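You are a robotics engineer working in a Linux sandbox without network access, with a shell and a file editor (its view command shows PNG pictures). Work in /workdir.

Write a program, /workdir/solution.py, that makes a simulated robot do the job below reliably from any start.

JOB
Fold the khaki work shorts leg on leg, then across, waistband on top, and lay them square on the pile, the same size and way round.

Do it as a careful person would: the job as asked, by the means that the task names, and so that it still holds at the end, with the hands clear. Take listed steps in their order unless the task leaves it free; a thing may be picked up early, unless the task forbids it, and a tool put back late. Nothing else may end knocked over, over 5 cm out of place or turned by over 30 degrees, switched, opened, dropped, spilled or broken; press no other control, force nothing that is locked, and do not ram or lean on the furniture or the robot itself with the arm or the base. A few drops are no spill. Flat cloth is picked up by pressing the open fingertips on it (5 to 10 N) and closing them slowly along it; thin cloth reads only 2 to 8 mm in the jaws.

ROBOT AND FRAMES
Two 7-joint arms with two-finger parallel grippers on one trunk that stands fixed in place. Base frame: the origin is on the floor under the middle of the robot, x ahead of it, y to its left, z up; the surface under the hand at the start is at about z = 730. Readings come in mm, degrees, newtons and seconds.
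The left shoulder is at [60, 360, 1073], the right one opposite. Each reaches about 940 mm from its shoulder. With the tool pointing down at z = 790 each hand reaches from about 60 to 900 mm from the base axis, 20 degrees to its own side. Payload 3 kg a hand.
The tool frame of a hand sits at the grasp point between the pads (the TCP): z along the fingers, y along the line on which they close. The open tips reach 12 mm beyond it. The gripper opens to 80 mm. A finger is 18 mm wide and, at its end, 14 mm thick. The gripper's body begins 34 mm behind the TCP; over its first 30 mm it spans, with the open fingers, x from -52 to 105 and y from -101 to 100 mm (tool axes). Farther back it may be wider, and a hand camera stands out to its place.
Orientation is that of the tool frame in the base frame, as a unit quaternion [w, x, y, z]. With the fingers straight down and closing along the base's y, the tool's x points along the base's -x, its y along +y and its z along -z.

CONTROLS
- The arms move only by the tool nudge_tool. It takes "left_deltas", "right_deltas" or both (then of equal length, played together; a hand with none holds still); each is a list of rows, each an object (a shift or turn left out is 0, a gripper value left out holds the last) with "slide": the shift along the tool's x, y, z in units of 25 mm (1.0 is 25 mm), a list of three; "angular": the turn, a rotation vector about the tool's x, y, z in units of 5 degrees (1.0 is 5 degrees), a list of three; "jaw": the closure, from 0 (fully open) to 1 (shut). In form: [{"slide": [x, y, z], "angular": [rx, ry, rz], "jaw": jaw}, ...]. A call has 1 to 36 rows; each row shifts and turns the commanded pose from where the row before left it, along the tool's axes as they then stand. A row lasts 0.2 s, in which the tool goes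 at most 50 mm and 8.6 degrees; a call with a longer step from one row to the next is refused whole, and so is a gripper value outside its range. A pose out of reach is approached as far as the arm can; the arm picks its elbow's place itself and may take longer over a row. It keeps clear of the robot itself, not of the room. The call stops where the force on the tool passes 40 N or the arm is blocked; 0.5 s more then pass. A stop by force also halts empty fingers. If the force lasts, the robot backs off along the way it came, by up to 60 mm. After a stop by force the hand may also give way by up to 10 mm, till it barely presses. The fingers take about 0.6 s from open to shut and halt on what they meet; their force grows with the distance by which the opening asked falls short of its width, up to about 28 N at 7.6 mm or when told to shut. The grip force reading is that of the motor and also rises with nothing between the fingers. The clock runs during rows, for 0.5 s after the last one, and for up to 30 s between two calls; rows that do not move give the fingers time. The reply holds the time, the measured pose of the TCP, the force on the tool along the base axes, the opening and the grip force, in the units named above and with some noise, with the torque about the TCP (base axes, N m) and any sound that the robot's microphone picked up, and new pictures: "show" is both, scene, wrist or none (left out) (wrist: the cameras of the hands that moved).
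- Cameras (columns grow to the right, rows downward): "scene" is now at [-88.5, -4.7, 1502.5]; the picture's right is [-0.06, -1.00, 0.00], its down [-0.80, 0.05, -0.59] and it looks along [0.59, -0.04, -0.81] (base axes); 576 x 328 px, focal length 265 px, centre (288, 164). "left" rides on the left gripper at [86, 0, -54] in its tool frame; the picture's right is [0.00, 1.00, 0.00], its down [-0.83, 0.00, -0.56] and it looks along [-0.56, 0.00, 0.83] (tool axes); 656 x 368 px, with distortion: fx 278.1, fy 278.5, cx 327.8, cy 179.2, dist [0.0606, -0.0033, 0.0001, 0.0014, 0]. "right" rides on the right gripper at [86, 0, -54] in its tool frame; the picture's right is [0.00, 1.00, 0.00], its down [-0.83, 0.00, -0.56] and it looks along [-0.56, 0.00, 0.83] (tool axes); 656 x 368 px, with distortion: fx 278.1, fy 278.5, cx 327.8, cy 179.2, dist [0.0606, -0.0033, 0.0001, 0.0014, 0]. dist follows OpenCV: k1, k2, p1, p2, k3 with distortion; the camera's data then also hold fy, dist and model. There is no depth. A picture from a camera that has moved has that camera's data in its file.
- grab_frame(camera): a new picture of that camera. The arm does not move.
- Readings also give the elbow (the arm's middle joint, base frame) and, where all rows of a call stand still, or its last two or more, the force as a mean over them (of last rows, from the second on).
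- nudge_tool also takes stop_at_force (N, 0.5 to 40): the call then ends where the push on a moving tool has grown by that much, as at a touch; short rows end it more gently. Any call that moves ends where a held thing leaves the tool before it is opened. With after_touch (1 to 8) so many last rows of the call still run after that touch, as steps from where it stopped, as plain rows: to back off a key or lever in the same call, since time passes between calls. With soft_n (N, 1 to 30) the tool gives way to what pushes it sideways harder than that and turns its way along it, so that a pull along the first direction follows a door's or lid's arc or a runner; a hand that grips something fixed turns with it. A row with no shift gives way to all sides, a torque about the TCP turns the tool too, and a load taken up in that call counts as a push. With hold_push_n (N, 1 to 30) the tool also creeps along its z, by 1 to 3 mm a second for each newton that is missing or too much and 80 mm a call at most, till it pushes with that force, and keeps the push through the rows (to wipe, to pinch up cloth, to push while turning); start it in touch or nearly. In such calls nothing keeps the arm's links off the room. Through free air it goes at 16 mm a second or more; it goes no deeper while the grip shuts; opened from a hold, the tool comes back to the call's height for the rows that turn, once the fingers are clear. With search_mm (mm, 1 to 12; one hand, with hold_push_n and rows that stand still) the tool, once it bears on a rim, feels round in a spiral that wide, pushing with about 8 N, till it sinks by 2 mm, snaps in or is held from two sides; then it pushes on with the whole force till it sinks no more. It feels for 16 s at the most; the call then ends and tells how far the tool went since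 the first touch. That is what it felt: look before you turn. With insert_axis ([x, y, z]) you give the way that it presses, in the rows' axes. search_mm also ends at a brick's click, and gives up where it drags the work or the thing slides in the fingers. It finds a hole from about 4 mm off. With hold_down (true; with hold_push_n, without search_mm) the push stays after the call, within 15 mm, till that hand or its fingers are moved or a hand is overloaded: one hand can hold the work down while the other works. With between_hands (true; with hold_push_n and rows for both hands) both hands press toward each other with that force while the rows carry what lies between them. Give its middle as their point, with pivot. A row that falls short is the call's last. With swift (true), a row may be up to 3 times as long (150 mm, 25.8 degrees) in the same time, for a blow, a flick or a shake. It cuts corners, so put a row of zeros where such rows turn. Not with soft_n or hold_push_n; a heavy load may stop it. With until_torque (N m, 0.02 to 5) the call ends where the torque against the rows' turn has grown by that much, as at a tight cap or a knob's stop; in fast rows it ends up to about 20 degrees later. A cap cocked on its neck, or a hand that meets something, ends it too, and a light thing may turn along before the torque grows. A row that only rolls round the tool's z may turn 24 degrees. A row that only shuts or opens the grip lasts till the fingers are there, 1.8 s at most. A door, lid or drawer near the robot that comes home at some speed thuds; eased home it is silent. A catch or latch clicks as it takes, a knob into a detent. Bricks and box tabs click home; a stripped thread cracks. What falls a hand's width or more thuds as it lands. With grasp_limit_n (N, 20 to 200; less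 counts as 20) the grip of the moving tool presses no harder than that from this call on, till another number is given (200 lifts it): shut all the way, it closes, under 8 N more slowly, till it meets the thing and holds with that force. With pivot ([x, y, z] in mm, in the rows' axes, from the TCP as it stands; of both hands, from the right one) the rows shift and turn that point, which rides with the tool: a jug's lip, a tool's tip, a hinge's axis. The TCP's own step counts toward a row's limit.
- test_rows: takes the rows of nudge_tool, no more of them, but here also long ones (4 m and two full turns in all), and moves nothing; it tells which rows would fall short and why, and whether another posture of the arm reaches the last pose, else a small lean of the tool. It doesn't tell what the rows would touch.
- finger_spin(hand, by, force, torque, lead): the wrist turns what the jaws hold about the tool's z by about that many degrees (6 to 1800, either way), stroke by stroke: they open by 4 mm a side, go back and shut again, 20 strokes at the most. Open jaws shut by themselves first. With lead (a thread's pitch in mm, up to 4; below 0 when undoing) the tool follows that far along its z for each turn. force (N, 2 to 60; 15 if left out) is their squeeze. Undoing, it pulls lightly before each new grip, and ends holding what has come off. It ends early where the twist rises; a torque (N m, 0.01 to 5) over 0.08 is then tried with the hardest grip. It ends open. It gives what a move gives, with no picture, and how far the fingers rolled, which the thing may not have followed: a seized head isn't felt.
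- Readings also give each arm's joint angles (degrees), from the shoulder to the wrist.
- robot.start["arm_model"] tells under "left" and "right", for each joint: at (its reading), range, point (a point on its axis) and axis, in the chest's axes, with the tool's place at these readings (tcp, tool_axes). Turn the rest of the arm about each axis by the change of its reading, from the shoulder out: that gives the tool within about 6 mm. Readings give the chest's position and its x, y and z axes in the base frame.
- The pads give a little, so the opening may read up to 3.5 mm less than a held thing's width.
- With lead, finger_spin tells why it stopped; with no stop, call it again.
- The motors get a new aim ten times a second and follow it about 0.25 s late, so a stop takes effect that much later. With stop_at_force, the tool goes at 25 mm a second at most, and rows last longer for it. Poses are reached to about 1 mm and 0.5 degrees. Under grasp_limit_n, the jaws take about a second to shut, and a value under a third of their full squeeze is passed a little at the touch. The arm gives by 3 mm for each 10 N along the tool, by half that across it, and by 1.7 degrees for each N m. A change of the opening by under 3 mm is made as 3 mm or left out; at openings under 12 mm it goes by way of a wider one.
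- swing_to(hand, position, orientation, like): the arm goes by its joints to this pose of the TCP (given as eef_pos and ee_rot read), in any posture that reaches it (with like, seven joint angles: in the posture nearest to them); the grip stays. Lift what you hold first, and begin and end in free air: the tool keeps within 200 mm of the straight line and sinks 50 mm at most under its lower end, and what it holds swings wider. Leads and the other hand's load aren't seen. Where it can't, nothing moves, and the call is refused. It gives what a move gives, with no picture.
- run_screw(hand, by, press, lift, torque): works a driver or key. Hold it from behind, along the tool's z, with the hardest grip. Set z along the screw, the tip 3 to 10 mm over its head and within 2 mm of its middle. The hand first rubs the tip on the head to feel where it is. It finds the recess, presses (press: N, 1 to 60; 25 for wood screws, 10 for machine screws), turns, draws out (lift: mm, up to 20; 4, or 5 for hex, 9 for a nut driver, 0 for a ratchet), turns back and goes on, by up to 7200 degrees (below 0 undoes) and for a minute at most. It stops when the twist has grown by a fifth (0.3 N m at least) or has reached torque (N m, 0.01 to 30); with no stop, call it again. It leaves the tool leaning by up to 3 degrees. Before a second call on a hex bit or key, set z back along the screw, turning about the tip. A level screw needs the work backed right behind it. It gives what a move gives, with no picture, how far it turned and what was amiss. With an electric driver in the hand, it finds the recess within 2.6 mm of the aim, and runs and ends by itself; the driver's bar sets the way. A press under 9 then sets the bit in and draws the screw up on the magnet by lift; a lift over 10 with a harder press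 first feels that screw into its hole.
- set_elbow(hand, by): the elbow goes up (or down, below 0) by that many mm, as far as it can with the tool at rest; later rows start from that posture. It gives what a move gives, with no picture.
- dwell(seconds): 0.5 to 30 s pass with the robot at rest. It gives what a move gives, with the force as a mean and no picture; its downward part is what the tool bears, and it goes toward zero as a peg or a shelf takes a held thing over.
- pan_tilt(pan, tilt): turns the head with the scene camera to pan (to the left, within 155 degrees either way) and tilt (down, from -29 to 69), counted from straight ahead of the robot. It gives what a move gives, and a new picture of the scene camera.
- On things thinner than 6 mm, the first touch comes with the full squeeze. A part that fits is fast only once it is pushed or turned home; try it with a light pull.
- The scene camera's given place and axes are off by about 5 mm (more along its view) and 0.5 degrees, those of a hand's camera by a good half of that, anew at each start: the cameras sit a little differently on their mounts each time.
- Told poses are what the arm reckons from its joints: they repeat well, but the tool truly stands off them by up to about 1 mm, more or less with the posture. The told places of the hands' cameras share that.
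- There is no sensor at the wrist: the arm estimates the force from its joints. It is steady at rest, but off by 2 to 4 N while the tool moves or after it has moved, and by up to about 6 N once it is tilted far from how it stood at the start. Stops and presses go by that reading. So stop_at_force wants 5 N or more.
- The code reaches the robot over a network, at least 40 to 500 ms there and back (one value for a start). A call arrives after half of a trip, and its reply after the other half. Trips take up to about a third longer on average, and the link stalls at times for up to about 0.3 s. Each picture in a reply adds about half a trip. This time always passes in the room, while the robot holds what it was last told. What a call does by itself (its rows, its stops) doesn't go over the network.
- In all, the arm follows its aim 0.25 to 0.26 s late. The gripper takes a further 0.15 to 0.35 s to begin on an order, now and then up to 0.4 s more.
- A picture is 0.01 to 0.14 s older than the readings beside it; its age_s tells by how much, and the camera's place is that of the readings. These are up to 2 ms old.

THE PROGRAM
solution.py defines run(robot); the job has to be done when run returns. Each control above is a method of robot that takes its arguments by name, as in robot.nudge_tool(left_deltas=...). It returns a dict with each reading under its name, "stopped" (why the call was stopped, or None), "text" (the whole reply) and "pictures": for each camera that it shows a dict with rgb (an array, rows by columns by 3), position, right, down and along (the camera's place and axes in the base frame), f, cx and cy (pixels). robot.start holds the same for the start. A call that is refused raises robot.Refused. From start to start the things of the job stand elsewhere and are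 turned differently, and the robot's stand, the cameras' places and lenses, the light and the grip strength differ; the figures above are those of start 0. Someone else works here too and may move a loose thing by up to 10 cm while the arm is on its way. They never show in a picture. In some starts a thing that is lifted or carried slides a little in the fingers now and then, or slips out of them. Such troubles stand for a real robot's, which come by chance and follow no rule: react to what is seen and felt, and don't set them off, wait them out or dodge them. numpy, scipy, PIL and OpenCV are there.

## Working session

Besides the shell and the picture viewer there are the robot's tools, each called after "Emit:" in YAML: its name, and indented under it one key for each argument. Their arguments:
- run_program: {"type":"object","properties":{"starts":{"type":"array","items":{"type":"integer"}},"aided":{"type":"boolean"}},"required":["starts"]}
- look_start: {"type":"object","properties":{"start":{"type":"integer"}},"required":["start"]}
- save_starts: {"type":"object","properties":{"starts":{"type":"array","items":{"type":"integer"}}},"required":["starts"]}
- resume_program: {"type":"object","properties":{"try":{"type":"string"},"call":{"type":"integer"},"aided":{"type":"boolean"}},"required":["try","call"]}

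Start 0 reads:
clock: 0.0
left_eef_pos: [649.4, 241.3, 1059.5]
left_ee_rot: [0.0, 0.0, 1.0, 0.0]
left_force: [0.0, 0.0, 0.0]
left_wrist_torque: [0.0, 0.0, 0.0]
left_width: 80.0
left_finger_force: 0.0
left_joint angles: [6.8, 9.7, 4.9, 107.8, -0.9, 62.5, 12.1]
left_elbow: [191.9, 336.8, 1371.0]
right_eef_pos: [535.6, -221.5, 969.3]
right_ee_rot: [0.0, 0.0, 1.0, 0.0]
right_force: [0.0, 0.0, 0.0]
right_wrist_torque: [0.0, 0.0, 0.0]
right_width: 80.0
right_finger_force: 0.1
right_joint angles: [8.7, -0.9, 7.5, 136.0, 0.2, 44.9, 16.1]
right_elbow: [135.1, -338.0, 1389.9]
chest position: [-0.1, -0.1, 1073.1]
chest axes: [[1.0, 0.0, 0.0], [0.0, 1.0, 0.0], [0.0, 0.0, 1.0]]
head pan, tilt: [-3.6, 53.6]
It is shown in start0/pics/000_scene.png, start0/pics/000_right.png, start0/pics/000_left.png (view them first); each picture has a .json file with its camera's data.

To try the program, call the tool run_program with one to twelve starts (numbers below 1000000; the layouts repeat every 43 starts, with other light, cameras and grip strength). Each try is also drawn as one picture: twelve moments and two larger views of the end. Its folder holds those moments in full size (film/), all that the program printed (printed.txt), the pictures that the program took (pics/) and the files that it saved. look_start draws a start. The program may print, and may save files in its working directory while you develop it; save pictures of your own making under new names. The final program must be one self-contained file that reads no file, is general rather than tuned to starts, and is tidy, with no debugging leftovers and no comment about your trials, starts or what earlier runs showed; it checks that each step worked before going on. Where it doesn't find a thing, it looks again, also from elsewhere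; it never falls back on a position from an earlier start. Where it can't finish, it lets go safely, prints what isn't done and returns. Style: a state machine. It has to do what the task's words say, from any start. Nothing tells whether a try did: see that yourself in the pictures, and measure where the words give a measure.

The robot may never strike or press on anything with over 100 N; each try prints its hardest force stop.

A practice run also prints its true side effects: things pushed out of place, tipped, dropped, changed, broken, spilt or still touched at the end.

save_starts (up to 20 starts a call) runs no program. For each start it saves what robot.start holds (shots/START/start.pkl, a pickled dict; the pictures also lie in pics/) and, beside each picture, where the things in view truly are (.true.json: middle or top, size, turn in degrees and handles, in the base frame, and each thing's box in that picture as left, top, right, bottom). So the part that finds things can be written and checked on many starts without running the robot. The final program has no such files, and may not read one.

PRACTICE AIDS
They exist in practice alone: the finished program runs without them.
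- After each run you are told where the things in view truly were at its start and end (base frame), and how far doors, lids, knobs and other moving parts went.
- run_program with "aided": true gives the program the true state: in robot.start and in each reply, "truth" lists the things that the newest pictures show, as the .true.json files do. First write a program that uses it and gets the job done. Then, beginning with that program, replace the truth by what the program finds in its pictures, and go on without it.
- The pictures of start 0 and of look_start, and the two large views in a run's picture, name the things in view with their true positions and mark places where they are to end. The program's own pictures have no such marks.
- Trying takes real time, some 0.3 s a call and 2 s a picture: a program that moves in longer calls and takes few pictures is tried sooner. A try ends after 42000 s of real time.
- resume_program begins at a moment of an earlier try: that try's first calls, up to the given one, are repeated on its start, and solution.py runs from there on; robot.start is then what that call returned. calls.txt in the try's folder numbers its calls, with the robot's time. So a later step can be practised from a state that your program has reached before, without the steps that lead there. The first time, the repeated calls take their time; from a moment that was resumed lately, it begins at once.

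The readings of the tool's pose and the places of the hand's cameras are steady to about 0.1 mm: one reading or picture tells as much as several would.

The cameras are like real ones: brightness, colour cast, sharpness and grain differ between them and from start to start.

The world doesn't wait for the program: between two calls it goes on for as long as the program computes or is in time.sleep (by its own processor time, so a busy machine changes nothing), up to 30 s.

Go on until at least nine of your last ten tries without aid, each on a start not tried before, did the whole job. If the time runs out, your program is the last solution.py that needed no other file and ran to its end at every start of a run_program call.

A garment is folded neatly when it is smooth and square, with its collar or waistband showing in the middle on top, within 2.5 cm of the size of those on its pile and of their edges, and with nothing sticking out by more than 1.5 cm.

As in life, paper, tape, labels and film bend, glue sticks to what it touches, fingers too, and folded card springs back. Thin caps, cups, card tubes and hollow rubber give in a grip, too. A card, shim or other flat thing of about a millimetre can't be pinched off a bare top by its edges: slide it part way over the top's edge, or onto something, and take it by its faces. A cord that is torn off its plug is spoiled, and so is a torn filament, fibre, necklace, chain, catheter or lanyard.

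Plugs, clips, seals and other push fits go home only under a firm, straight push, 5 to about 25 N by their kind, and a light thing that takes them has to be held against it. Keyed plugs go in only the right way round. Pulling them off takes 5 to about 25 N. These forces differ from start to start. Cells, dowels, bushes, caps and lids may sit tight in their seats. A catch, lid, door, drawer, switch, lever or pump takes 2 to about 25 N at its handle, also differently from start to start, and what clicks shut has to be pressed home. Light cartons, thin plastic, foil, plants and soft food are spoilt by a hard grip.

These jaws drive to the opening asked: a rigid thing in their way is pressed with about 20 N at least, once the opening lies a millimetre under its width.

```bash
cd /workdir; ls -laR . | head -50; cat start0/pics/*.json; nproc; free -g; python3 -V
```

```text
.:
total 16
drwxr-xr-x  4 agent agent 4096 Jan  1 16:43 .
drwxr-xr-x 22 root  root  4096 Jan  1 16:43 ..
drwxr-xr-x  2 agent agent 4096 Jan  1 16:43 pics
drwxr-xr-x  3 agent agent 4096 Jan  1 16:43 start0

./pics:
total 8
drwxr-xr-x 2 agent agent 4096 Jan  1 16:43 .
drwxr-xr-x 4 agent agent 4096 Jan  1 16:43 ..

./start0:
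total 12
drwxr-xr-x 3 agent agent 4096 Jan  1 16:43 .
drwxr-xr-x 4 agent agent 4096 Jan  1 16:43 ..
drwxr-xr-x 2 agent agent 4096 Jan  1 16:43 pics

./start0/pics:
total 936
drwxr-xr-x 2 agent agent   4096 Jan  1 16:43 .
drwxr-xr-x 3 agent agent   4096 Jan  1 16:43 ..
-rw-r--r-- 1 agent agent    271 Jan  1  1970 000_left.json
-rw-r--r-- 1 agent agent 337796 Jan  1  1970 000_left.png
-rw-r--r-- 1 agent agent    274 Jan  1  1970 000_right.json
-rw-r--r-- 1 agent agent 325304 Jan  1  1970 000_right.png
-rw-r--r-- 1 agent agent    195 Jan  1  1970 000_scene.json
-rw-r--r-- 1 agent agent 267037 Jan  1  1970 000_scene.png
{"position": [562.8, 241.4, 1114.2], "right": [-0.001, 1.0, -0.0009], "down": [0.8277, 0.0014, 0.5611], "along": [0.5611, -0.0001, -0.8277], "f": 278.1, "cx": 327.8, "cy": 179.2, "fy": 278.5, "dist": [0.0606, -0.0033, 0.0001, 0.0014, 0], "model": "radial", "age_s": 0.03}{"position": [448.7, -221.6, 1024.3], "right": [-0.0007, 1.0, -0.0005], "down": [0.8276, 0.0009, 0.5613], "along": [0.5613, -0.0001, -0.8276], "f": 278.1, "cx": 327.8, "cy": 179.2, "fy": 278.5, "dist": [0.0606, -0.0033, 0.0001, 0.0014, 0], "model": "radial", "age_s": 0.033}{"position": [-88.5, -4.7, 1502.5], "right": [-0.0622, -0.9981, 0.0], "down": [-0.8035, 0.0501, -0.5932], "along": [0.592, -0.0369, -0.8051], "f": 265.4, "cx": 288.0, "cy": 164.0, "age_s": 0.025}2
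               total        used        free      shared  buff/cache   available
Mem:               3           0           3           0           0           3
Swap:              0           0           0
Python 3.13.15
```

View /workdir/start0/pics/000_scene.png

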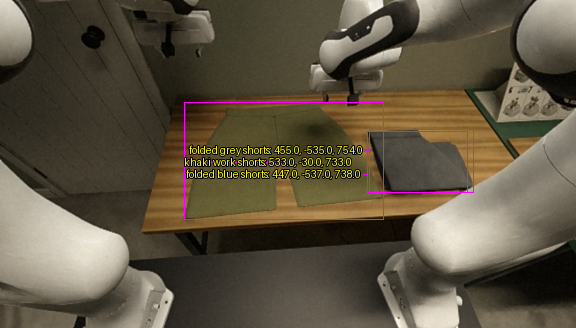

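View /workdir/start0/pics/000_right.png

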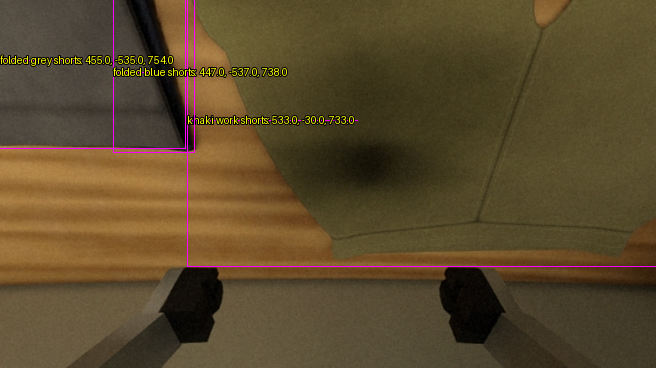

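View /workdir/start0/pics/000_left.png

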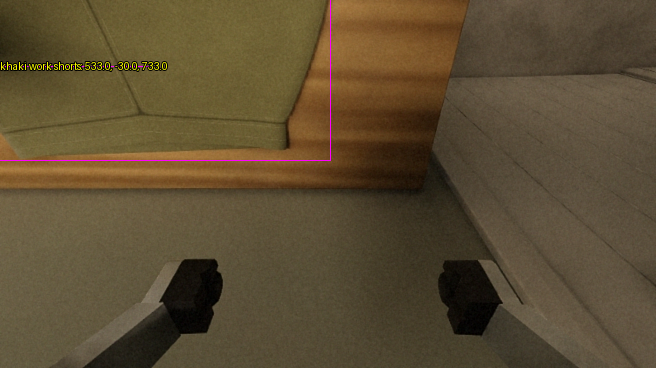

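Emit:
save_starts:
  starts: [0,1,2,3,4,5,6,7,8,9,10,11,12,13,14,15,16,17,18,19]

```text
shots/0: start.pkl, pics/000_scene.true.json, pics/000_right.true.json, pics/000_left.true.json
shots/1: start.pkl, pics/000_scene.true.json, pics/000_right.true.json, pics/000_left.true.json
shots/2: start.pkl, pics/000_scene.true.json, pics/000_right.true.json, pics/000_left.true.json
shots/3: start.pkl, pics/000_scene.true.json, pics/000_right.true.json, pics/000_left.true.json
shots/4: start.pkl, pics/000_scene.true.json, pics/000_right.true.json, pics/000_left.true.json
shots/5: start.pkl, pics/000_scene.true.json, pics/000_right.true.json, pics/000_left.true.json
shots/6: start.pkl, pics/000_scene.true.json, pics/000_right.true.json, pics/000_left.true.json
shots/7: start.pkl, pics/000_scene.true.json, pics/000_right.true.json, pics/000_left.true.json
shots/8: start.pkl, pics/000_scene.true.json, pics/000_right.true.json, pics/000_left.true.json
shots/9: start.pkl, pics/000_scene.true.json, pics/000_right.true.json, pics/000_left.true.json
shots/10: start.pkl, pics/000_scene.true.json, pics/000_right.true.json, pics/000_left.true.json
shots/11: start.pkl, pics/000_scene.true.json, pics/000_right.true.json, pics/000_left.true.json
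shots/12: start.pkl, pics/000_scene.true.json, pics/000_right.true.json, pics/000_left.true.json
shots/13: start.pkl, pics/000_scene.true.json, pics/000_right.true.json, pics/000_left.true.json
shots/14: start.pkl, pics/000_scene.true.json, pics/000_right.true.json, pics/000_left.true.json
shots/15: start.pkl, pics/000_scene.true.json, pics/000_right.true.json, pics/000_left.true.json
shots/16: start.pkl, pics/000_scene.true.json, pics/000_right.true.json, pics/000_left.true.json
shots/17: start.pkl, pics/000_scene.true.json, pics/000_right.true.json, pics/000_left.true.json
shots/18: start.pkl, pics/000_scene.true.json, pics/000_right.true.json, pics/000_left.true.json
shots/19: start.pkl, pics/000_scene.true.json, pics/000_right.true.json, pics/000_left.true.json
```

Emit:
look_start:
  start: 1

```text
clock: 0.0
left_eef_pos: [567.1, 242.1, 986.9]
left_ee_rot: [0.0, 0.0, 1.0, 0.0]
left_force: [0.0, 0.0, 0.0]
left_wrist_torque: [0.0, 0.0, 0.0]
left_width: 80.1
left_finger_force: 0.0
left_joint angles: [7.4, 1.5, 5.7, 130.1, -0.2, 48.5, 13.3]
left_elbow: [147.9, 340.1, 1387.2]
right_eef_pos: [631.6, -260.1, 988.8]
right_ee_rot: [0.0, -0.001, 1.0, 0.0]
right_force: [0.0, 0.0, 0.0]
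right_wrist_torque: [0.0, 0.0, 0.0]
right_width: 80.1
right_finger_force: 0.1
right_joint angles: [5.6, 10.7, 4.4, 117.5, -1.0, 51.8, 10.5]
right_elbow: [198.1, -340.0, 1367.9]
chest position: [0.1, 0.2, 1073.0]
chest axes: [[1.0, 0.0004, 0.0], [-0.0004, 1.0, 0.0], [0.0, 0.0, 1.0]]
head pan, tilt: [11.3, 59.1]
pictures: runs/002_start1/pics/000_scene.png, runs/002_start1/pics/000_right.png, runs/002_start1/pics/000_left.png
```

```bash
cd /workdir; ls -R shots/0 runs; cat shots/0/pics/*.true.json; python3 -c "
import pickle
s=pickle.load(open('shots/0/start.pkl','rb'))
for k,v in s.items():
    if k=='pictures':
        for c,p in v.items(): print(c,{a:(b if a!='rgb' else b.shape) for a,b in p.items()})
    else: print(k,v)
"
python3 -c "
import cv2,numpy as np
ims=[cv2.imread(f'shots/{i}/pics/000_scene.png') for i in range(20)]
for k in range(2):
    sub=ims[k*10:k*10+10]+[np.zeros_like(ims[0])]*2
    cv2.imwrite(f'm{k}.png',np.vstack([np.hstack(sub[r*3:r*3+3]) for r in range(4)]))
"; pip list 2>/dev/null
```

```text
runs:
002_start1

runs/002_start1:
pics

runs/002_start1/pics:
000_left.json
000_left.png
000_right.json
000_right.png
000_scene.json
000_scene.png

shots/0:
pics
start.pkl

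shots/0/pics:
000_left.json
000_left.png
000_left.true.json
000_right.json
000_right.png
000_right.true.json
000_scene.json
000_scene.png
000_scene.true.json
{"time_s": 0.0, "things": [{"name": "khaki work shorts", "centre": [533.0, -30.0, 733.0], "corners": [[279.0, 274.0, 737.0], [312.0, -359.0, 736.0], [785.0, -215.0, 737.0], [764.0, 177.0, 741.0]], "top_z": 748.0, "own_corners": [[279.0, 274.0, 737.0], [312.0, -359.0, 736.0], [785.0, -215.0, 737.0], [764.0, 177.0, 741.0]], "lies_open": 1.0, "neck": [775.0, -17.0, 732.0], "box": [-28, -24, 330, 160]}, {"name": "folded grey shorts", "centre": [455.0, -535.0, 754.0], "size": [317.0, 278.0, 16.0], "yaw": -89.0, "tilt": 0, "foot_top_z": [746.0, 762.0]}, {"name": "folded blue shorts", "centre": [447.0, -537.0, 738.0], "size": [317.0, 278.0, 16.0], "yaw": -92.0, "tilt": 0, "foot_top_z": [727.0, 748.0]}]}{"time_s": 0.0, "things": [{"name": "khaki work shorts", "centre": [533.0, -30.0, 733.0], "corners": [[279.0, 274.0, 737.0], [312.0, -359.0, 736.0], [785.0, -215.0, 737.0], [764.0, 177.0, 741.0]], "top_z": 748.0, "own_corners": [[279.0, 274.0, 737.0], [312.0, -359.0, 736.0], [785.0, -215.0, 737.0], [764.0, 177.0, 741.0]], "lies_open": 1.0, "neck": [775.0, -17.0, 732.0], "box": [187, -25, 687, 266]}, {"name": "folded grey shorts", "centre": [455.0, -535.0, 754.0], "size": [317.0, 278.0, 16.0], "yaw": -89.0, "tilt": 0, "foot_top_z": [746.0, 762.0], "box": [-28, -24, 185, 148]}, {"name": "folded blue shorts", "centre": [447.0, -537.0, 738.0], "size": [317.0, 278.0, 16.0], "yaw": -92.0, "tilt": 0, "foot_top_z": [727.0, 748.0], "box": [113, -16, 194, 152]}]}{"time_s": 0.0, "things": [{"name": "khaki work shorts", "centre": [533.0, -30.0, 733.0], "corners": [[279.0, 274.0, 737.0], [312.0, -359.0, 736.0], [785.0, -215.0, 737.0], [764.0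, 177.0, 741.0]], "top_z": 748.0, "own_corners": [[279.0, 274.0, 737.0], [312.0, -359.0, 736.0], [785.0, -215.0, 737.0], [764.0, 177.0, 741.0]], "lies_open": 1.0, "neck": [775.0, -17.0, 732.0], "box": [184, 102, 383, 219]}, {"name": "folded grey shorts", "centre": [455.0, -535.0, 754.0], "size": [317.0, 278.0, 16.0], "yaw": -89.0, "tilt": 0, "foot_top_z": [746.0, 762.0], "box": [369, 129, 473, 192]}, {"name": "folded blue shorts", "centre": [447.0, -537.0, 738.0], "size": [317.0, 278.0, 16.0], "yaw": -92.0, "tilt": 0, "foot_top_z": [727.0, 748.0], "box": [367, 131, 467, 192]}]}stopped None
text clock: 0.0
left_eef_pos: [649.4, 241.3, 1059.5]
left_ee_rot: [0.0, 0.0, 1.0, 0.0]
left_force: [0.0, 0.0, 0.0]
left_wrist_torque: [0.0, 0.0, 0.0]
left_width: 80.0
left_finger_force: 0.0
left_joint angles: [6.8, 9.7, 4.9, 107.8, -0.9, 62.5, 12.1]
left_elbow: [191.9, 336.8, 1371.0]
right_eef_pos: [535.6, -221.5, 969.3]
right_ee_rot: [0.0, 0.0, 1.0, 0.0]
right_force: [0.0, 0.0, 0.0]
right_wrist_torque: [0.0, 0.0, 0.0]
right_width: 80.0
right_finger_force: 0.1
right_joint angles: [8.7, -0.9, 7.5, 136.0, 0.2, 44.9, 16.1]
right_elbow: [135.1, -338.0, 1389.9]
chest position: [-0.1, -0.1, 1073.1]
chest axes: [[1.0, 0.0, 0.0], [0.0, 1.0, 0.0], [0.0, 0.0, 1.0]]
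head pan, tilt: [-3.6, 53.6]
clock 0.0
left_eef_pos [649.4, 241.3, 1059.5]
left_ee_rot [0.0, 0.0, 1.0, 0.0]
left_force [0.0, 0.0, 0.0]
left_wrist_torque [0.0, 0.0, 0.0]
left_width 80.0
left_finger_force 0.0
left_joint angles [6.8, 9.7, 4.9, 107.8, -0.9, 62.5, 12.1]
left_elbow [191.9, 336.8, 1371.0]
right_eef_pos [535.6, -221.5, 969.3]
right_ee_rot [0.0, 0.0, 1.0, 0.0]
right_force [0.0, 0.0, 0.0]
right_wrist_torque [0.0, 0.0, 0.0]
right_width 80.0
right_finger_force 0.1
right_joint angles [8.7, -0.9, 7.5, 136.0, 0.2, 44.9, 16.1]
right_elbow [135.1, -338.0, 1389.9]
chest position [-0.1, -0.1, 1073.1]
chest axes [[1.0, 0.0, 0.0], [0.0, 1.0, 0.0], [0.0, 0.0, 1.0]]
head pan, tilt [-3.6, 53.6]
scene {'position': array([ -88.5,   -4.7, 1502.5]), 'right': array([-0.0622, -0.9981,  0.    ]), 'down': array([-0.8035,  0.0501, -0.5932]), 'along': array([ 0.592 , -0.0369, -0.8051]), 'f': 265.4, 'cx': 288.0, 'cy': 164.0, 'age_s': 0.025, 'rgb': (328, 576, 3)}
right {'position': array([ 448.7, -221.6, 1024.3]), 'right': array([-7.e-04,  1.e+00, -5.e-04]), 'down': array([0.8276, 0.0009, 0.5613]), 'along': array([ 5.613e-01, -1.000e-04, -8.276e-01]), 'f': 278.1, 'cx': 327.8, 'cy': 179.2, 'fy': 278.5, 'dist': array([ 0.0606, -0.0033,  0.0001,  0.0014,  0.    ]), 'model': 'radial', 'age_s': 0.033, 'rgb': (368, 656, 3)}
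left {'position': array([ 562.8,  241.4, 1114.2]), 'right': array([-1.e-03,  1.e+00, -9.e-04]), 'down': array([0.8277, 0.0014, 0.5611]), 'along': array([ 5.611e-01, -1.000e-04, -8.277e-01]), 'f': 278.1, 'cx': 327.8, 'cy': 179.2, 'fy': 278.5, 'dist': array([ 0.0606, -0.0033,  0.0001,  0.0014,  0.    ]), 'model': 'radial', 'age_s': 0.03, 'rgb': (368, 656, 3)}
arm_model {'left': {'at': [6.75, 9.7, 4.91, 107.81, -0.92, 62.53, 12.06], 'range': [[-164.0, 164.0], [-99.0, 99.0], [-164.0, 164.0], [6.0, 174.0], [-164.0, 164.0], [-33.0, 179.0], [-209.0, 119.0]], 'point': [[60.0, 360.0, 0.0], [60.0, 360.0, 0.0], [112.9, 353.7, 311.5], [192.5, 337.2, 297.6], [563.2, 259.6, 193.7], [563.2, 259.6, 193.7], [649.3, 241.3, 86.7]], 'axis': [[0.0, 0.0, -1.0], [0.1175, 0.9931, 0.0], [-0.1673, 0.0198, -0.9857], [0.201, 0.9795, -0.0144], [-0.8678, 0.1849, 0.4612], [0.2082, 0.9781, -0.0002], [0.0, 0.0002, 1.0]], 'slides': [False, False, False, False, False, False, False], 'tcp': [649.3, 241.2, -13.3], 'tool_axes': [[-1.0, -0.0006, 0.0], [-0.0006, 1.0, -0.0002], [0.0, -0.0002, -1.0]]}, 'right': {'at': [8.74, -0.86, 7.49, 135.97, 0.18, 44.85, 16.08], 'range': [[-164.0, 164.0], [-99.0, 99.0], [-164.0, 164.0], [6.0, 174.0], [-164.0, 164.0], [-33.0, 179.0], [-209.0, 119.0]], 'point': [[60.0, -360.0, 0.0], [60.0, -360.0, 0.0], [55.3, -360.7, 316.0], [134.5, -337.7, 317.2], [450.9, -246.0, 103.3], [450.9, -246.0, 103.3], [535.5, -221.6, -3.7]], 'axis': [[0.0, 0.0, 1.0], [-0.1519, 0.9884, 0.0], [-0.0148, -0.0023, 0.9999], [-0.2794, 0.9602, -0.002], [0.6779, 0.1958, -0.7086], [-0.2773, 0.9608, 0.0003], [0.0003, 0.0004, -1.0]], 'slides': [False, False, False, False, False, False, False], 'tcp': [535.6, -221.5, -103.7], 'tool_axes': [[-1.0, -0.0003, -0.0003], [-0.0003, 1.0, 0.0004], [0.0003, 0.0004, -1.0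]]}}
```

View /workdir/m0.png

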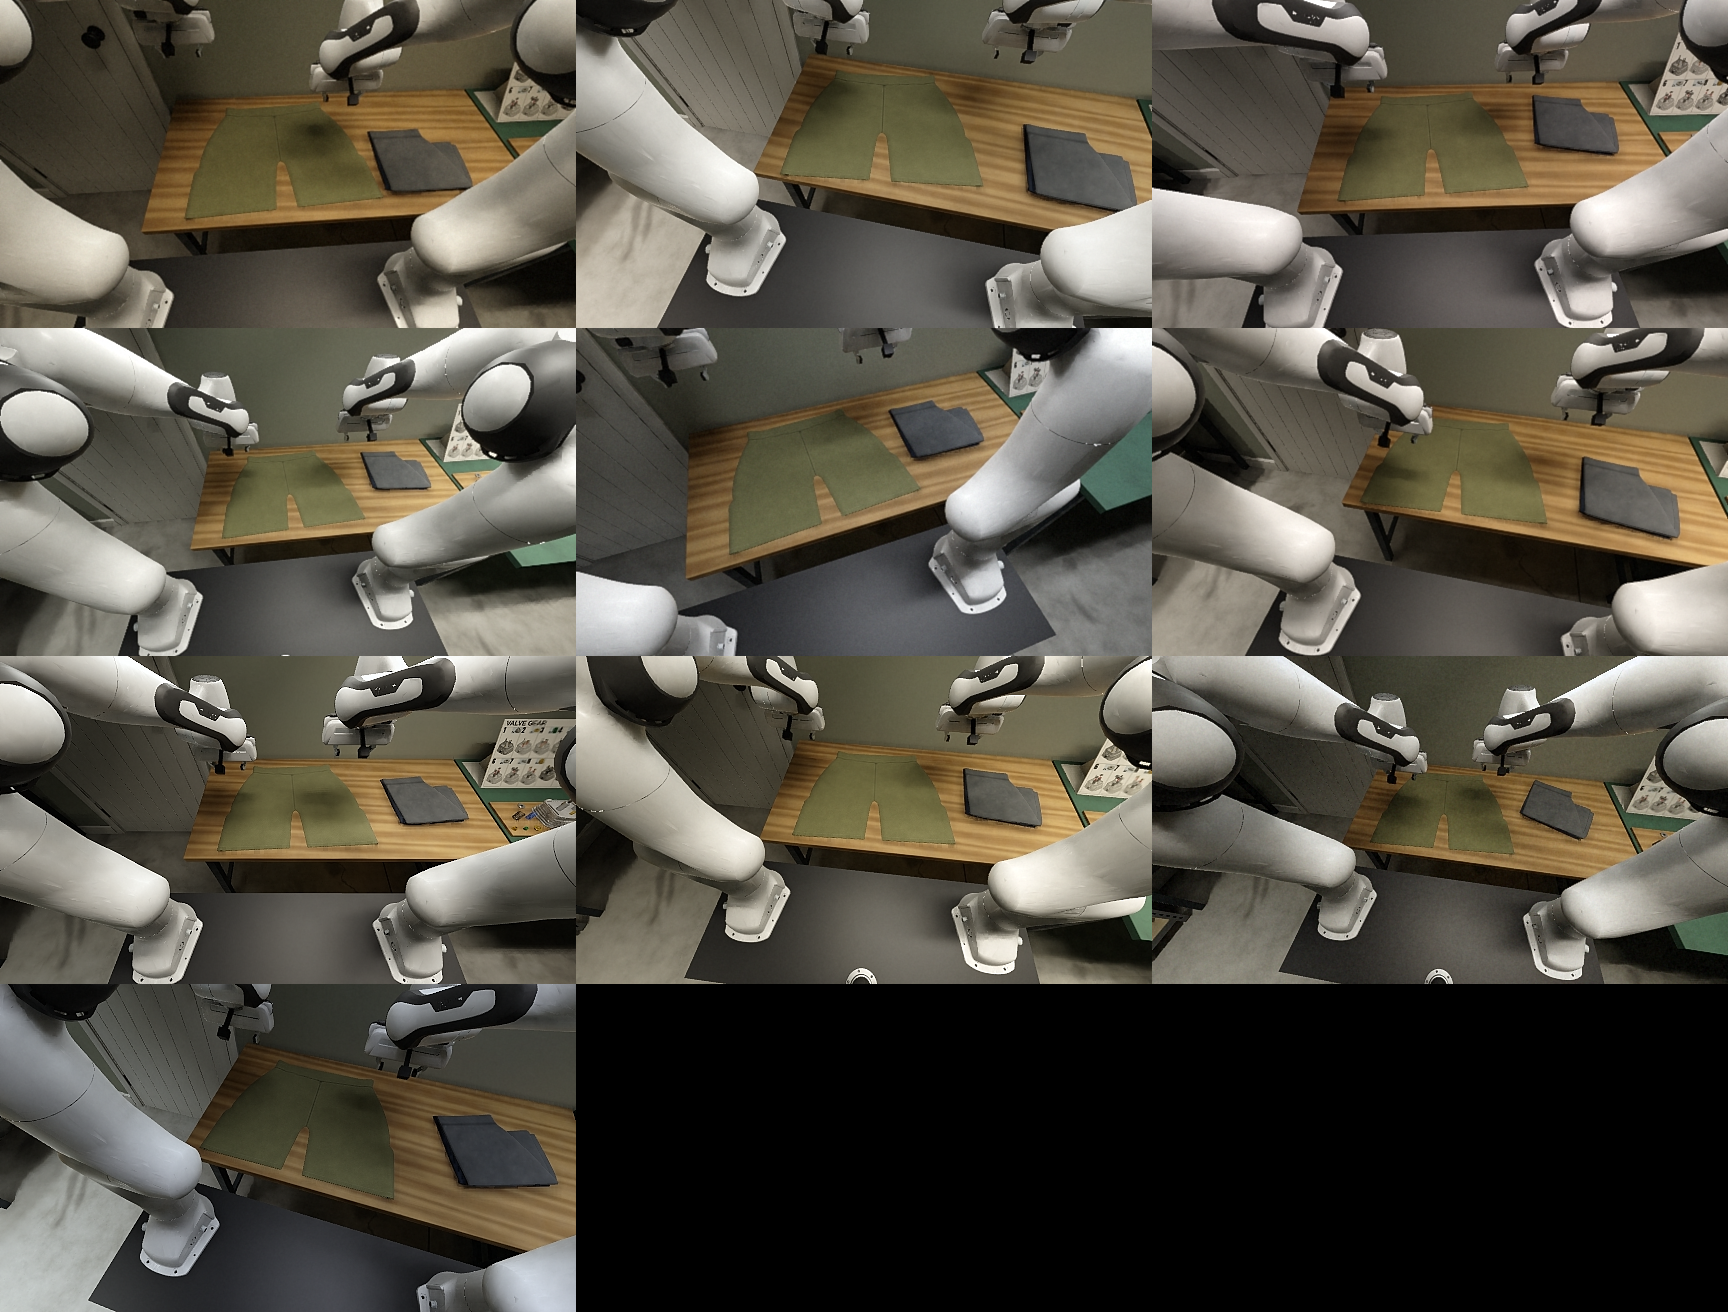

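View /workdir/m1.png

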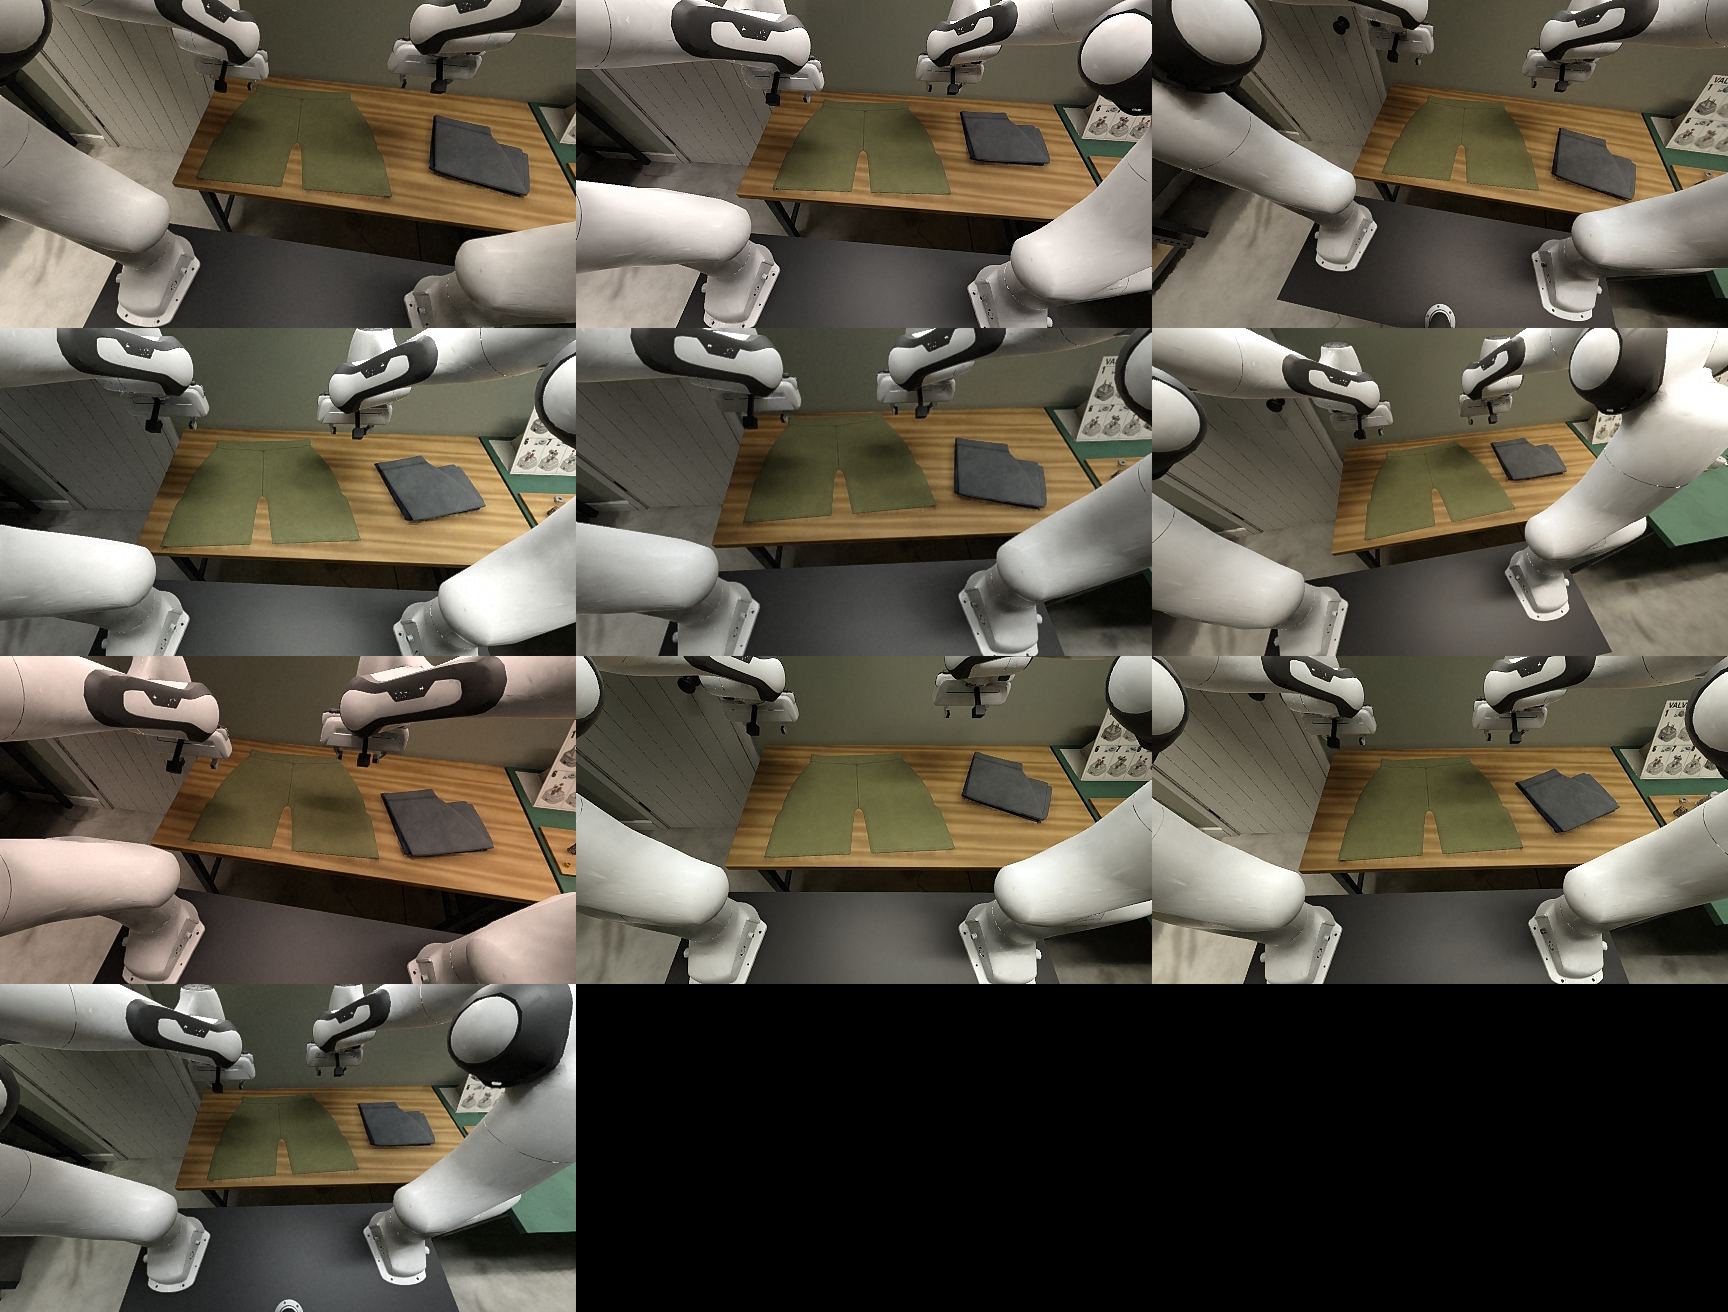

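```bash
cd /workdir; python3 -c "
import json,pickle,numpy as np
for i in range(20):
    t=json.load(open(f'shots/{i}/pics/000_scene.true.json'))['things']
    s=pickle.load(open(f'shots/{i}/start.pkl','rb'))
    print(i,t[0]['centre'],t[0]['corners'],t[0]['neck'],t[0]['top_z'])
    print('    ',[(x['name'],x['centre'],x['size'],x['yaw'],x['foot_top_z']) for x in t[1:]], s['pictures']['scene']['position'],s['pictures']['scene']['f'],s['chest position'])
"
cat > tools.py <<'E'
import numpy as np, cv2, pickle, json
def project(p,P):
    d=P-np.array(p['position'])
    x=d@np.array(p['right']); y=d@np.array(p['down']); z=d@np.array(p['along'])
    z=np.where(z>1,z,np.nan)
    x=x/z;y=y/z
    if 'dist' in p:
        k1,k2,p1,p2,k3=p['dist']; r2=x*x+y*y
        r2=np.where(r2<3,r2,np.nan)
        g=1+k1*r2+k2*r2**2+k3*r2**3
        x,y=x*g+2*p1*x*y+p2*(r2+2*x*x), y*g+p1*(r2+2*y*y)+2*p2*x*y
    return p['f']*x+p['cx'], p.get('fy',p['f'])*y+p['cy']
def top(p,z=732,x0=150,x1=900,y0=-850,y1=450,s=1.0):
    X,Y=np.meshgrid(np.arange(x1,x0,-s),np.arange(y1,y0,-s),indexing='ij')
    u,v=project(p,np.stack([X,Y,np.full_like(X,z)],-1))
    u=np.nan_to_num(u,nan=-9);v=np.nan_to_num(v,nan=-9)
    return cv2.remap(np.ascontiguousarray(p['rgb']),u.astype(np.float32),v.astype(np.float32),cv2.INTER_CUBIC)
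def loadpic(path):
    p=json.load(open(path.replace('.png','.json')));p['rgb']=cv2.imread(path)[...,::-1].copy();return p
E
python3 -c "
from tools import *
out=[]
for i in [0,1,8,18]:
    s=pickle.load(open(f'shots/{i}/start.pkl','rb'))
    out.append(top(s['pictures']['scene'],s=1.5)[...,::-1])
cv2.imwrite('m0.png',np.vstack([np.hstack(out[:2]),np.hstack(out[2:])]))
"
```

```text
0 [533.0, -30.0, 733.0] [[279.0, 274.0, 737.0], [312.0, -359.0, 736.0], [785.0, -215.0, 737.0], [764.0, 177.0, 741.0]] [775.0, -17.0, 732.0] 748.0
     [('folded grey shorts', [455.0, -535.0, 754.0], [317.0, 278.0, 16.0], -89.0, [746.0, 762.0]), ('folded blue shorts', [447.0, -537.0, 738.0], [317.0, 278.0, 16.0], -92.0, [727.0, 748.0])] [ -88.5   -4.7 1502.5] 265.4 [-0.1, -0.1, 1073.1]
1 [537.0, 79.0, 733.0] [[258.0, 360.0, 736.0], [345.0, -268.0, 736.0], [804.0, -84.0, 737.0], [749.0, 305.0, 741.0]] [777.0, 112.0, 732.0] 749.0
     [('folded grey shorts', [472.0, -564.0, 754.0], [317.0, 278.0, 16.0], -90.0, [746.0, 762.0]), ('folded blue shorts', [464.0, -565.0, 738.0], [317.0, 278.0, 16.0], -93.0, [727.0, 748.0])] [ -95.8   13.6 1495.7] 272.4 [0.1, 0.2, 1073.0]
2 [533.0, 20.0, 733.0] [[279.0, 324.0, 737.0], [312.0, -309.0, 736.0], [785.0, -165.0, 737.0], [763.0, 227.0, 741.0]] [775.0, 33.0, 732.0] 748.0
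     [('folded grey shorts', [580.0, -552.0, 754.0], [317.0, 278.0, 16.0], -99.0, [746.0, 762.0]), ('folded blue shorts', [576.0, -544.0, 738.0], [317.0, 278.0, 16.0], -102.0, [727.0, 748.0])] [ -91.    -2.7 1499.4] 255.0 [-0.2, 0.1, 1073.1]
3 [533.0, -80.0, 733.0] [[279.0, 224.0, 737.0], [312.0, -409.0, 736.0], [785.0, -265.0, 737.0], [763.0, 127.0, 741.0]] [775.0, -67.0, 732.0] 748.0
     [('folded grey shorts', [584.0, -673.0, 754.0], [317.0, 278.0, 16.0], -93.0, [746.0, 762.0]), ('folded blue shorts', [575.0, -669.0, 738.0], [317.0, 278.0, 16.0], -96.0, [727.0, 748.0])] [ -88.    -7.5 1503.5] 196.5 [-0.0, -0.2, 1073.1]
4 [533.0, -30.0, 733.0] [[279.0, 274.0, 737.0], [312.0, -359.0, 736.0], [785.0, -215.0, 737.0], [764.0, 177.0, 741.0]] [775.0, -17.0, 732.0] 748.0
     [('folded grey shorts', [560.0, -548.0, 754.0], [317.0, 278.0, 16.0], -91.0, [746.0, 762.0]), ('folded blue shorts', [552.0, -549.0, 738.0], [317.0, 278.0, 16.0], -93.0, [727.0, 748.0])] [ -97.   -23.1 1497.1] 268.0 [-0.1, 0.0, 1073.0]
5 [617.0, 83.0, 733.0] [[361.0, 385.0, 736.0], [399.0, -248.0, 736.0], [870.0, -100.0, 737.0], [846.0, 292.0, 741.0]] [859.0, 98.0, 732.0] 749.0
     [('folded grey shorts', [561.0, -528.0, 754.0], [317.0, 278.0, 16.0], -96.0, [746.0, 762.0]), ('folded blue shorts', [555.0, -521.0, 738.0], [317.0, 278.0, 16.0], -99.0, [727.0, 748.0])] [ -90.5   14.3 1501.7] 268.7 [0.0, 0.1, 1073.0]
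6 [583.0, -30.0, 733.0] [[329.0, 274.0, 737.0], [362.0, -359.0, 736.0], [835.0, -215.0, 737.0], [813.0, 177.0, 741.0]] [825.0, -17.0, 732.0] 748.0
     [] [-8.8100e+01  1.0000e-01  1.5029e+03] 224.5 [0.1, -0.0, 1073.0]
7 [533.0, 20.0, 733.0] [[279.0, 324.0, 737.0], [312.0, -309.0, 736.0], [785.0, -165.0, 737.0], [763.0, 227.0, 741.0]] [775.0, 33.0, 732.0] 748.0
     [('folded grey shorts', [563.0, -534.0, 754.0], [317.0, 278.0, 16.0], -94.0, [746.0, 762.0]), ('folded blue shorts', [554.0, -530.0, 738.0], [317.0, 278.0, 16.0], -96.0, [727.0, 748.0])] [ -93.2    7.3 1497.4] 221.3 [0.1, -0.1, 1073.0]
8 [533.0, 70.0, 733.0] [[279.0, 374.0, 737.0], [312.0, -259.0, 736.0], [785.0, -115.0, 737.0], [763.0, 277.0, 741.0]] [775.0, 83.0, 732.0] 748.0
     [('folded grey shorts', [592.0, -495.0, 754.0], [317.0, 278.0, 16.0], -111.0, [746.0, 762.0]), ('folded blue shorts', [597.0, -481.0, 738.0], [317.0, 278.0, 16.0], -114.0, [727.0, 748.0])] [ -90.7   10.  1500.7] 195.8 [0.1, 0.1, 1073.1]
9 [523.0, 127.0, 733.0] [[282.0, 442.0, 737.0], [289.0, -192.0, 737.0], [767.0, -68.0, 737.0], [762.0, 324.0, 741.0]] [765.0, 130.0, 732.0] 749.0
     [] [ -96.    20.8 1497.4] 270.8 [0.1, -0.1, 1073.0]
10 [577.0, 69.0, 733.0] [[326.0, 375.0, 737.0], [353.0, -258.0, 736.0], [827.0, -118.0, 737.0], [809.0, 274.0, 741.0]] [819.0, 80.0, 732.0] 748.0
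     [('folded grey shorts', [568.0, -570.0, 754.0], [317.0, 278.0, 16.0], -100.0, [746.0, 762.0]), ('folded blue shorts', [564.0, -561.0, 738.0], [317.0, 278.0, 16.0], -103.0, [727.0, 748.0])] [ -90.8   11.1 1500.6] 269.3 [-0.0, 0.1, 1073.2]
11 [583.0, 70.0, 733.0] [[329.0, 374.0, 737.0], [362.0, -259.0, 736.0], [835.0, -115.0, 737.0], [813.0, 277.0, 741.0]] [825.0, 83.0, 732.0] 748.0
     [('folded grey shorts', [648.0, -508.0, 754.0], [317.0, 278.0, 16.0], -88.0, [746.0, 762.0]), ('folded blue shorts', [640.0, -509.0, 738.0], [317.0, 278.0, 16.0], -90.0, [727.0, 748.0])] [ -89.2    6.9 1501.9] 248.1 [-0.0, 0.1, 1072.8]
12 [533.0, 20.0, 733.0] [[279.0, 324.0, 737.0], [312.0, -309.0, 736.0], [785.0, -165.0, 737.0], [763.0, 227.0, 741.0]] [775.0, 33.0, 732.0] 748.0
     [('folded grey shorts', [480.0, -546.0, 754.0], [317.0, 278.0, 16.0], -101.0, [746.0, 762.0]), ('folded blue shorts', [478.0, -537.0, 738.0], [317.0, 278.0, 16.0], -104.0, [727.0, 748.0])] [ -94.7   12.6 1496.6] 211.5 [0.1, -0.0, 1072.9]
13 [528.0, 119.0, 733.0] [[266.0, 416.0, 736.0], [316.0, -216.0, 736.0], [785.0, -60.0, 737.0], [753.0, 332.0, 741.0]] [769.0, 138.0, 732.0] 748.0
     [('folded grey shorts', [552.0, -502.0, 754.0], [317.0, 278.0, 16.0], -74.0, [746.0, 762.0]), ('folded blue shorts', [543.0, -494.0, 738.0], [317.0, 278.0, 16.0], -77.0, [727.0, 748.0])] [ -88.2    3.5 1502.7] 264.3 [-0.0, 0.1, 1073.0]
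14 [575.0, 62.0, 733.0] [[320.0, 366.0, 736.0], [355.0, -268.0, 736.0], [827.0, -122.0, 736.0], [805.0, 270.0, 741.0]] [817.0, 76.0, 732.0] 748.0
     [('folded grey shorts', [481.0, -522.0, 754.0], [317.0, 278.0, 16.0], -103.0, [746.0, 762.0]), ('folded blue shorts', [479.0, -511.0, 738.0], [317.0, 278.0, 16.0], -105.0, [727.0, 748.0])] [ -91.4   -3.  1498.9] 268.4 [-0.0, 0.1, 1073.0]
15 [533.0, -80.0, 733.0] [[279.0, 224.0, 737.0], [312.0, -409.0, 736.0], [785.0, -265.0, 737.0], [763.0, 127.0, 741.0]] [775.0, -67.0, 732.0] 748.0
     [('folded grey shorts', [586.0, -595.0, 754.0], [317.0, 278.0, 16.0], -88.0, [746.0, 762.0]), ('folded blue shorts', [578.0, -597.0, 738.0], [317.0, 278.0, 16.0], -91.0, [727.0, 748.0])] [ -90.   -13.2 1501.8] 206.1 [-0.2, 0.0, 1073.1]
16 [583.0, 120.0, 733.0] [[329.0, 424.0, 737.0], [362.0, -209.0, 736.0], [835.0, -65.0, 737.0], [813.0, 327.0, 741.0]] [825.0, 133.0, 732.0] 748.0
     [('folded grey shorts', [548.0, -415.0, 754.0], [317.0, 278.0, 16.0], -73.0, [746.0, 762.0]), ('folded blue shorts', [539.0, -407.0, 738.0], [317.0, 278.0, 16.0], -76.0, [727.0, 748.0])] [ -89.3   12.1 1502.7] 268.2 [0.3, -0.1, 1072.9]
17 [533.0, 20.0, 733.0] [[279.0, 324.0, 737.0], [312.0, -309.0, 736.0], [785.0, -165.0, 737.0], [763.0, 227.0, 741.0]] [775.0, 33.0, 732.0] 748.0
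     [('folded grey shorts', [588.0, -574.0, 754.0], [317.0, 278.0, 16.0], -112.0, [746.0, 762.0]), ('folded blue shorts', [594.0, -559.0, 738.0], [317.0, 278.0, 16.0], -115.0, [727.0, 748.0])] [-9.0900e+01  5.0000e-01  1.4995e+03] 253.9 [-0.2, -0.1, 1073.0]
18 [533.0, 20.0, 733.0] [[279.0, 324.0, 737.0], [312.0, -309.0, 736.0], [785.0, -165.0, 737.0], [763.0, 227.0, 741.0]] [775.0, 33.0, 732.0] 748.0
     [('folded grey shorts', [541.0, -542.0, 754.0], [317.0, 278.0, 16.0], -66.0, [746.0, 762.0]), ('folded blue shorts', [525.0, -530.0, 738.0], [317.0, 278.0, 16.0], -68.0, [727.0, 748.0])] [ -90.7   -2.1 1499.7] 250.1 [-0.1, -0.0, 1073.1]
19 [533.0, 20.0, 733.0] [[279.0, 324.0, 737.0], [312.0, -309.0, 736.0], [785.0, -165.0, 737.0], [764.0, 227.0, 741.0]] [775.0, 33.0, 732.0] 748.0
     [('folded grey shorts', [556.0, -546.0, 754.0], [317.0, 278.0, 16.0], -88.0, [746.0, 762.0]), ('folded blue shorts', [549.0, -548.0, 738.0], [317.0, 278.0, 16.0], -91.0, [727.0, 748.0])] [ -90.8   -2.2 1499.7] 204.0 [-0.1, -0.0, 1072.8]
```

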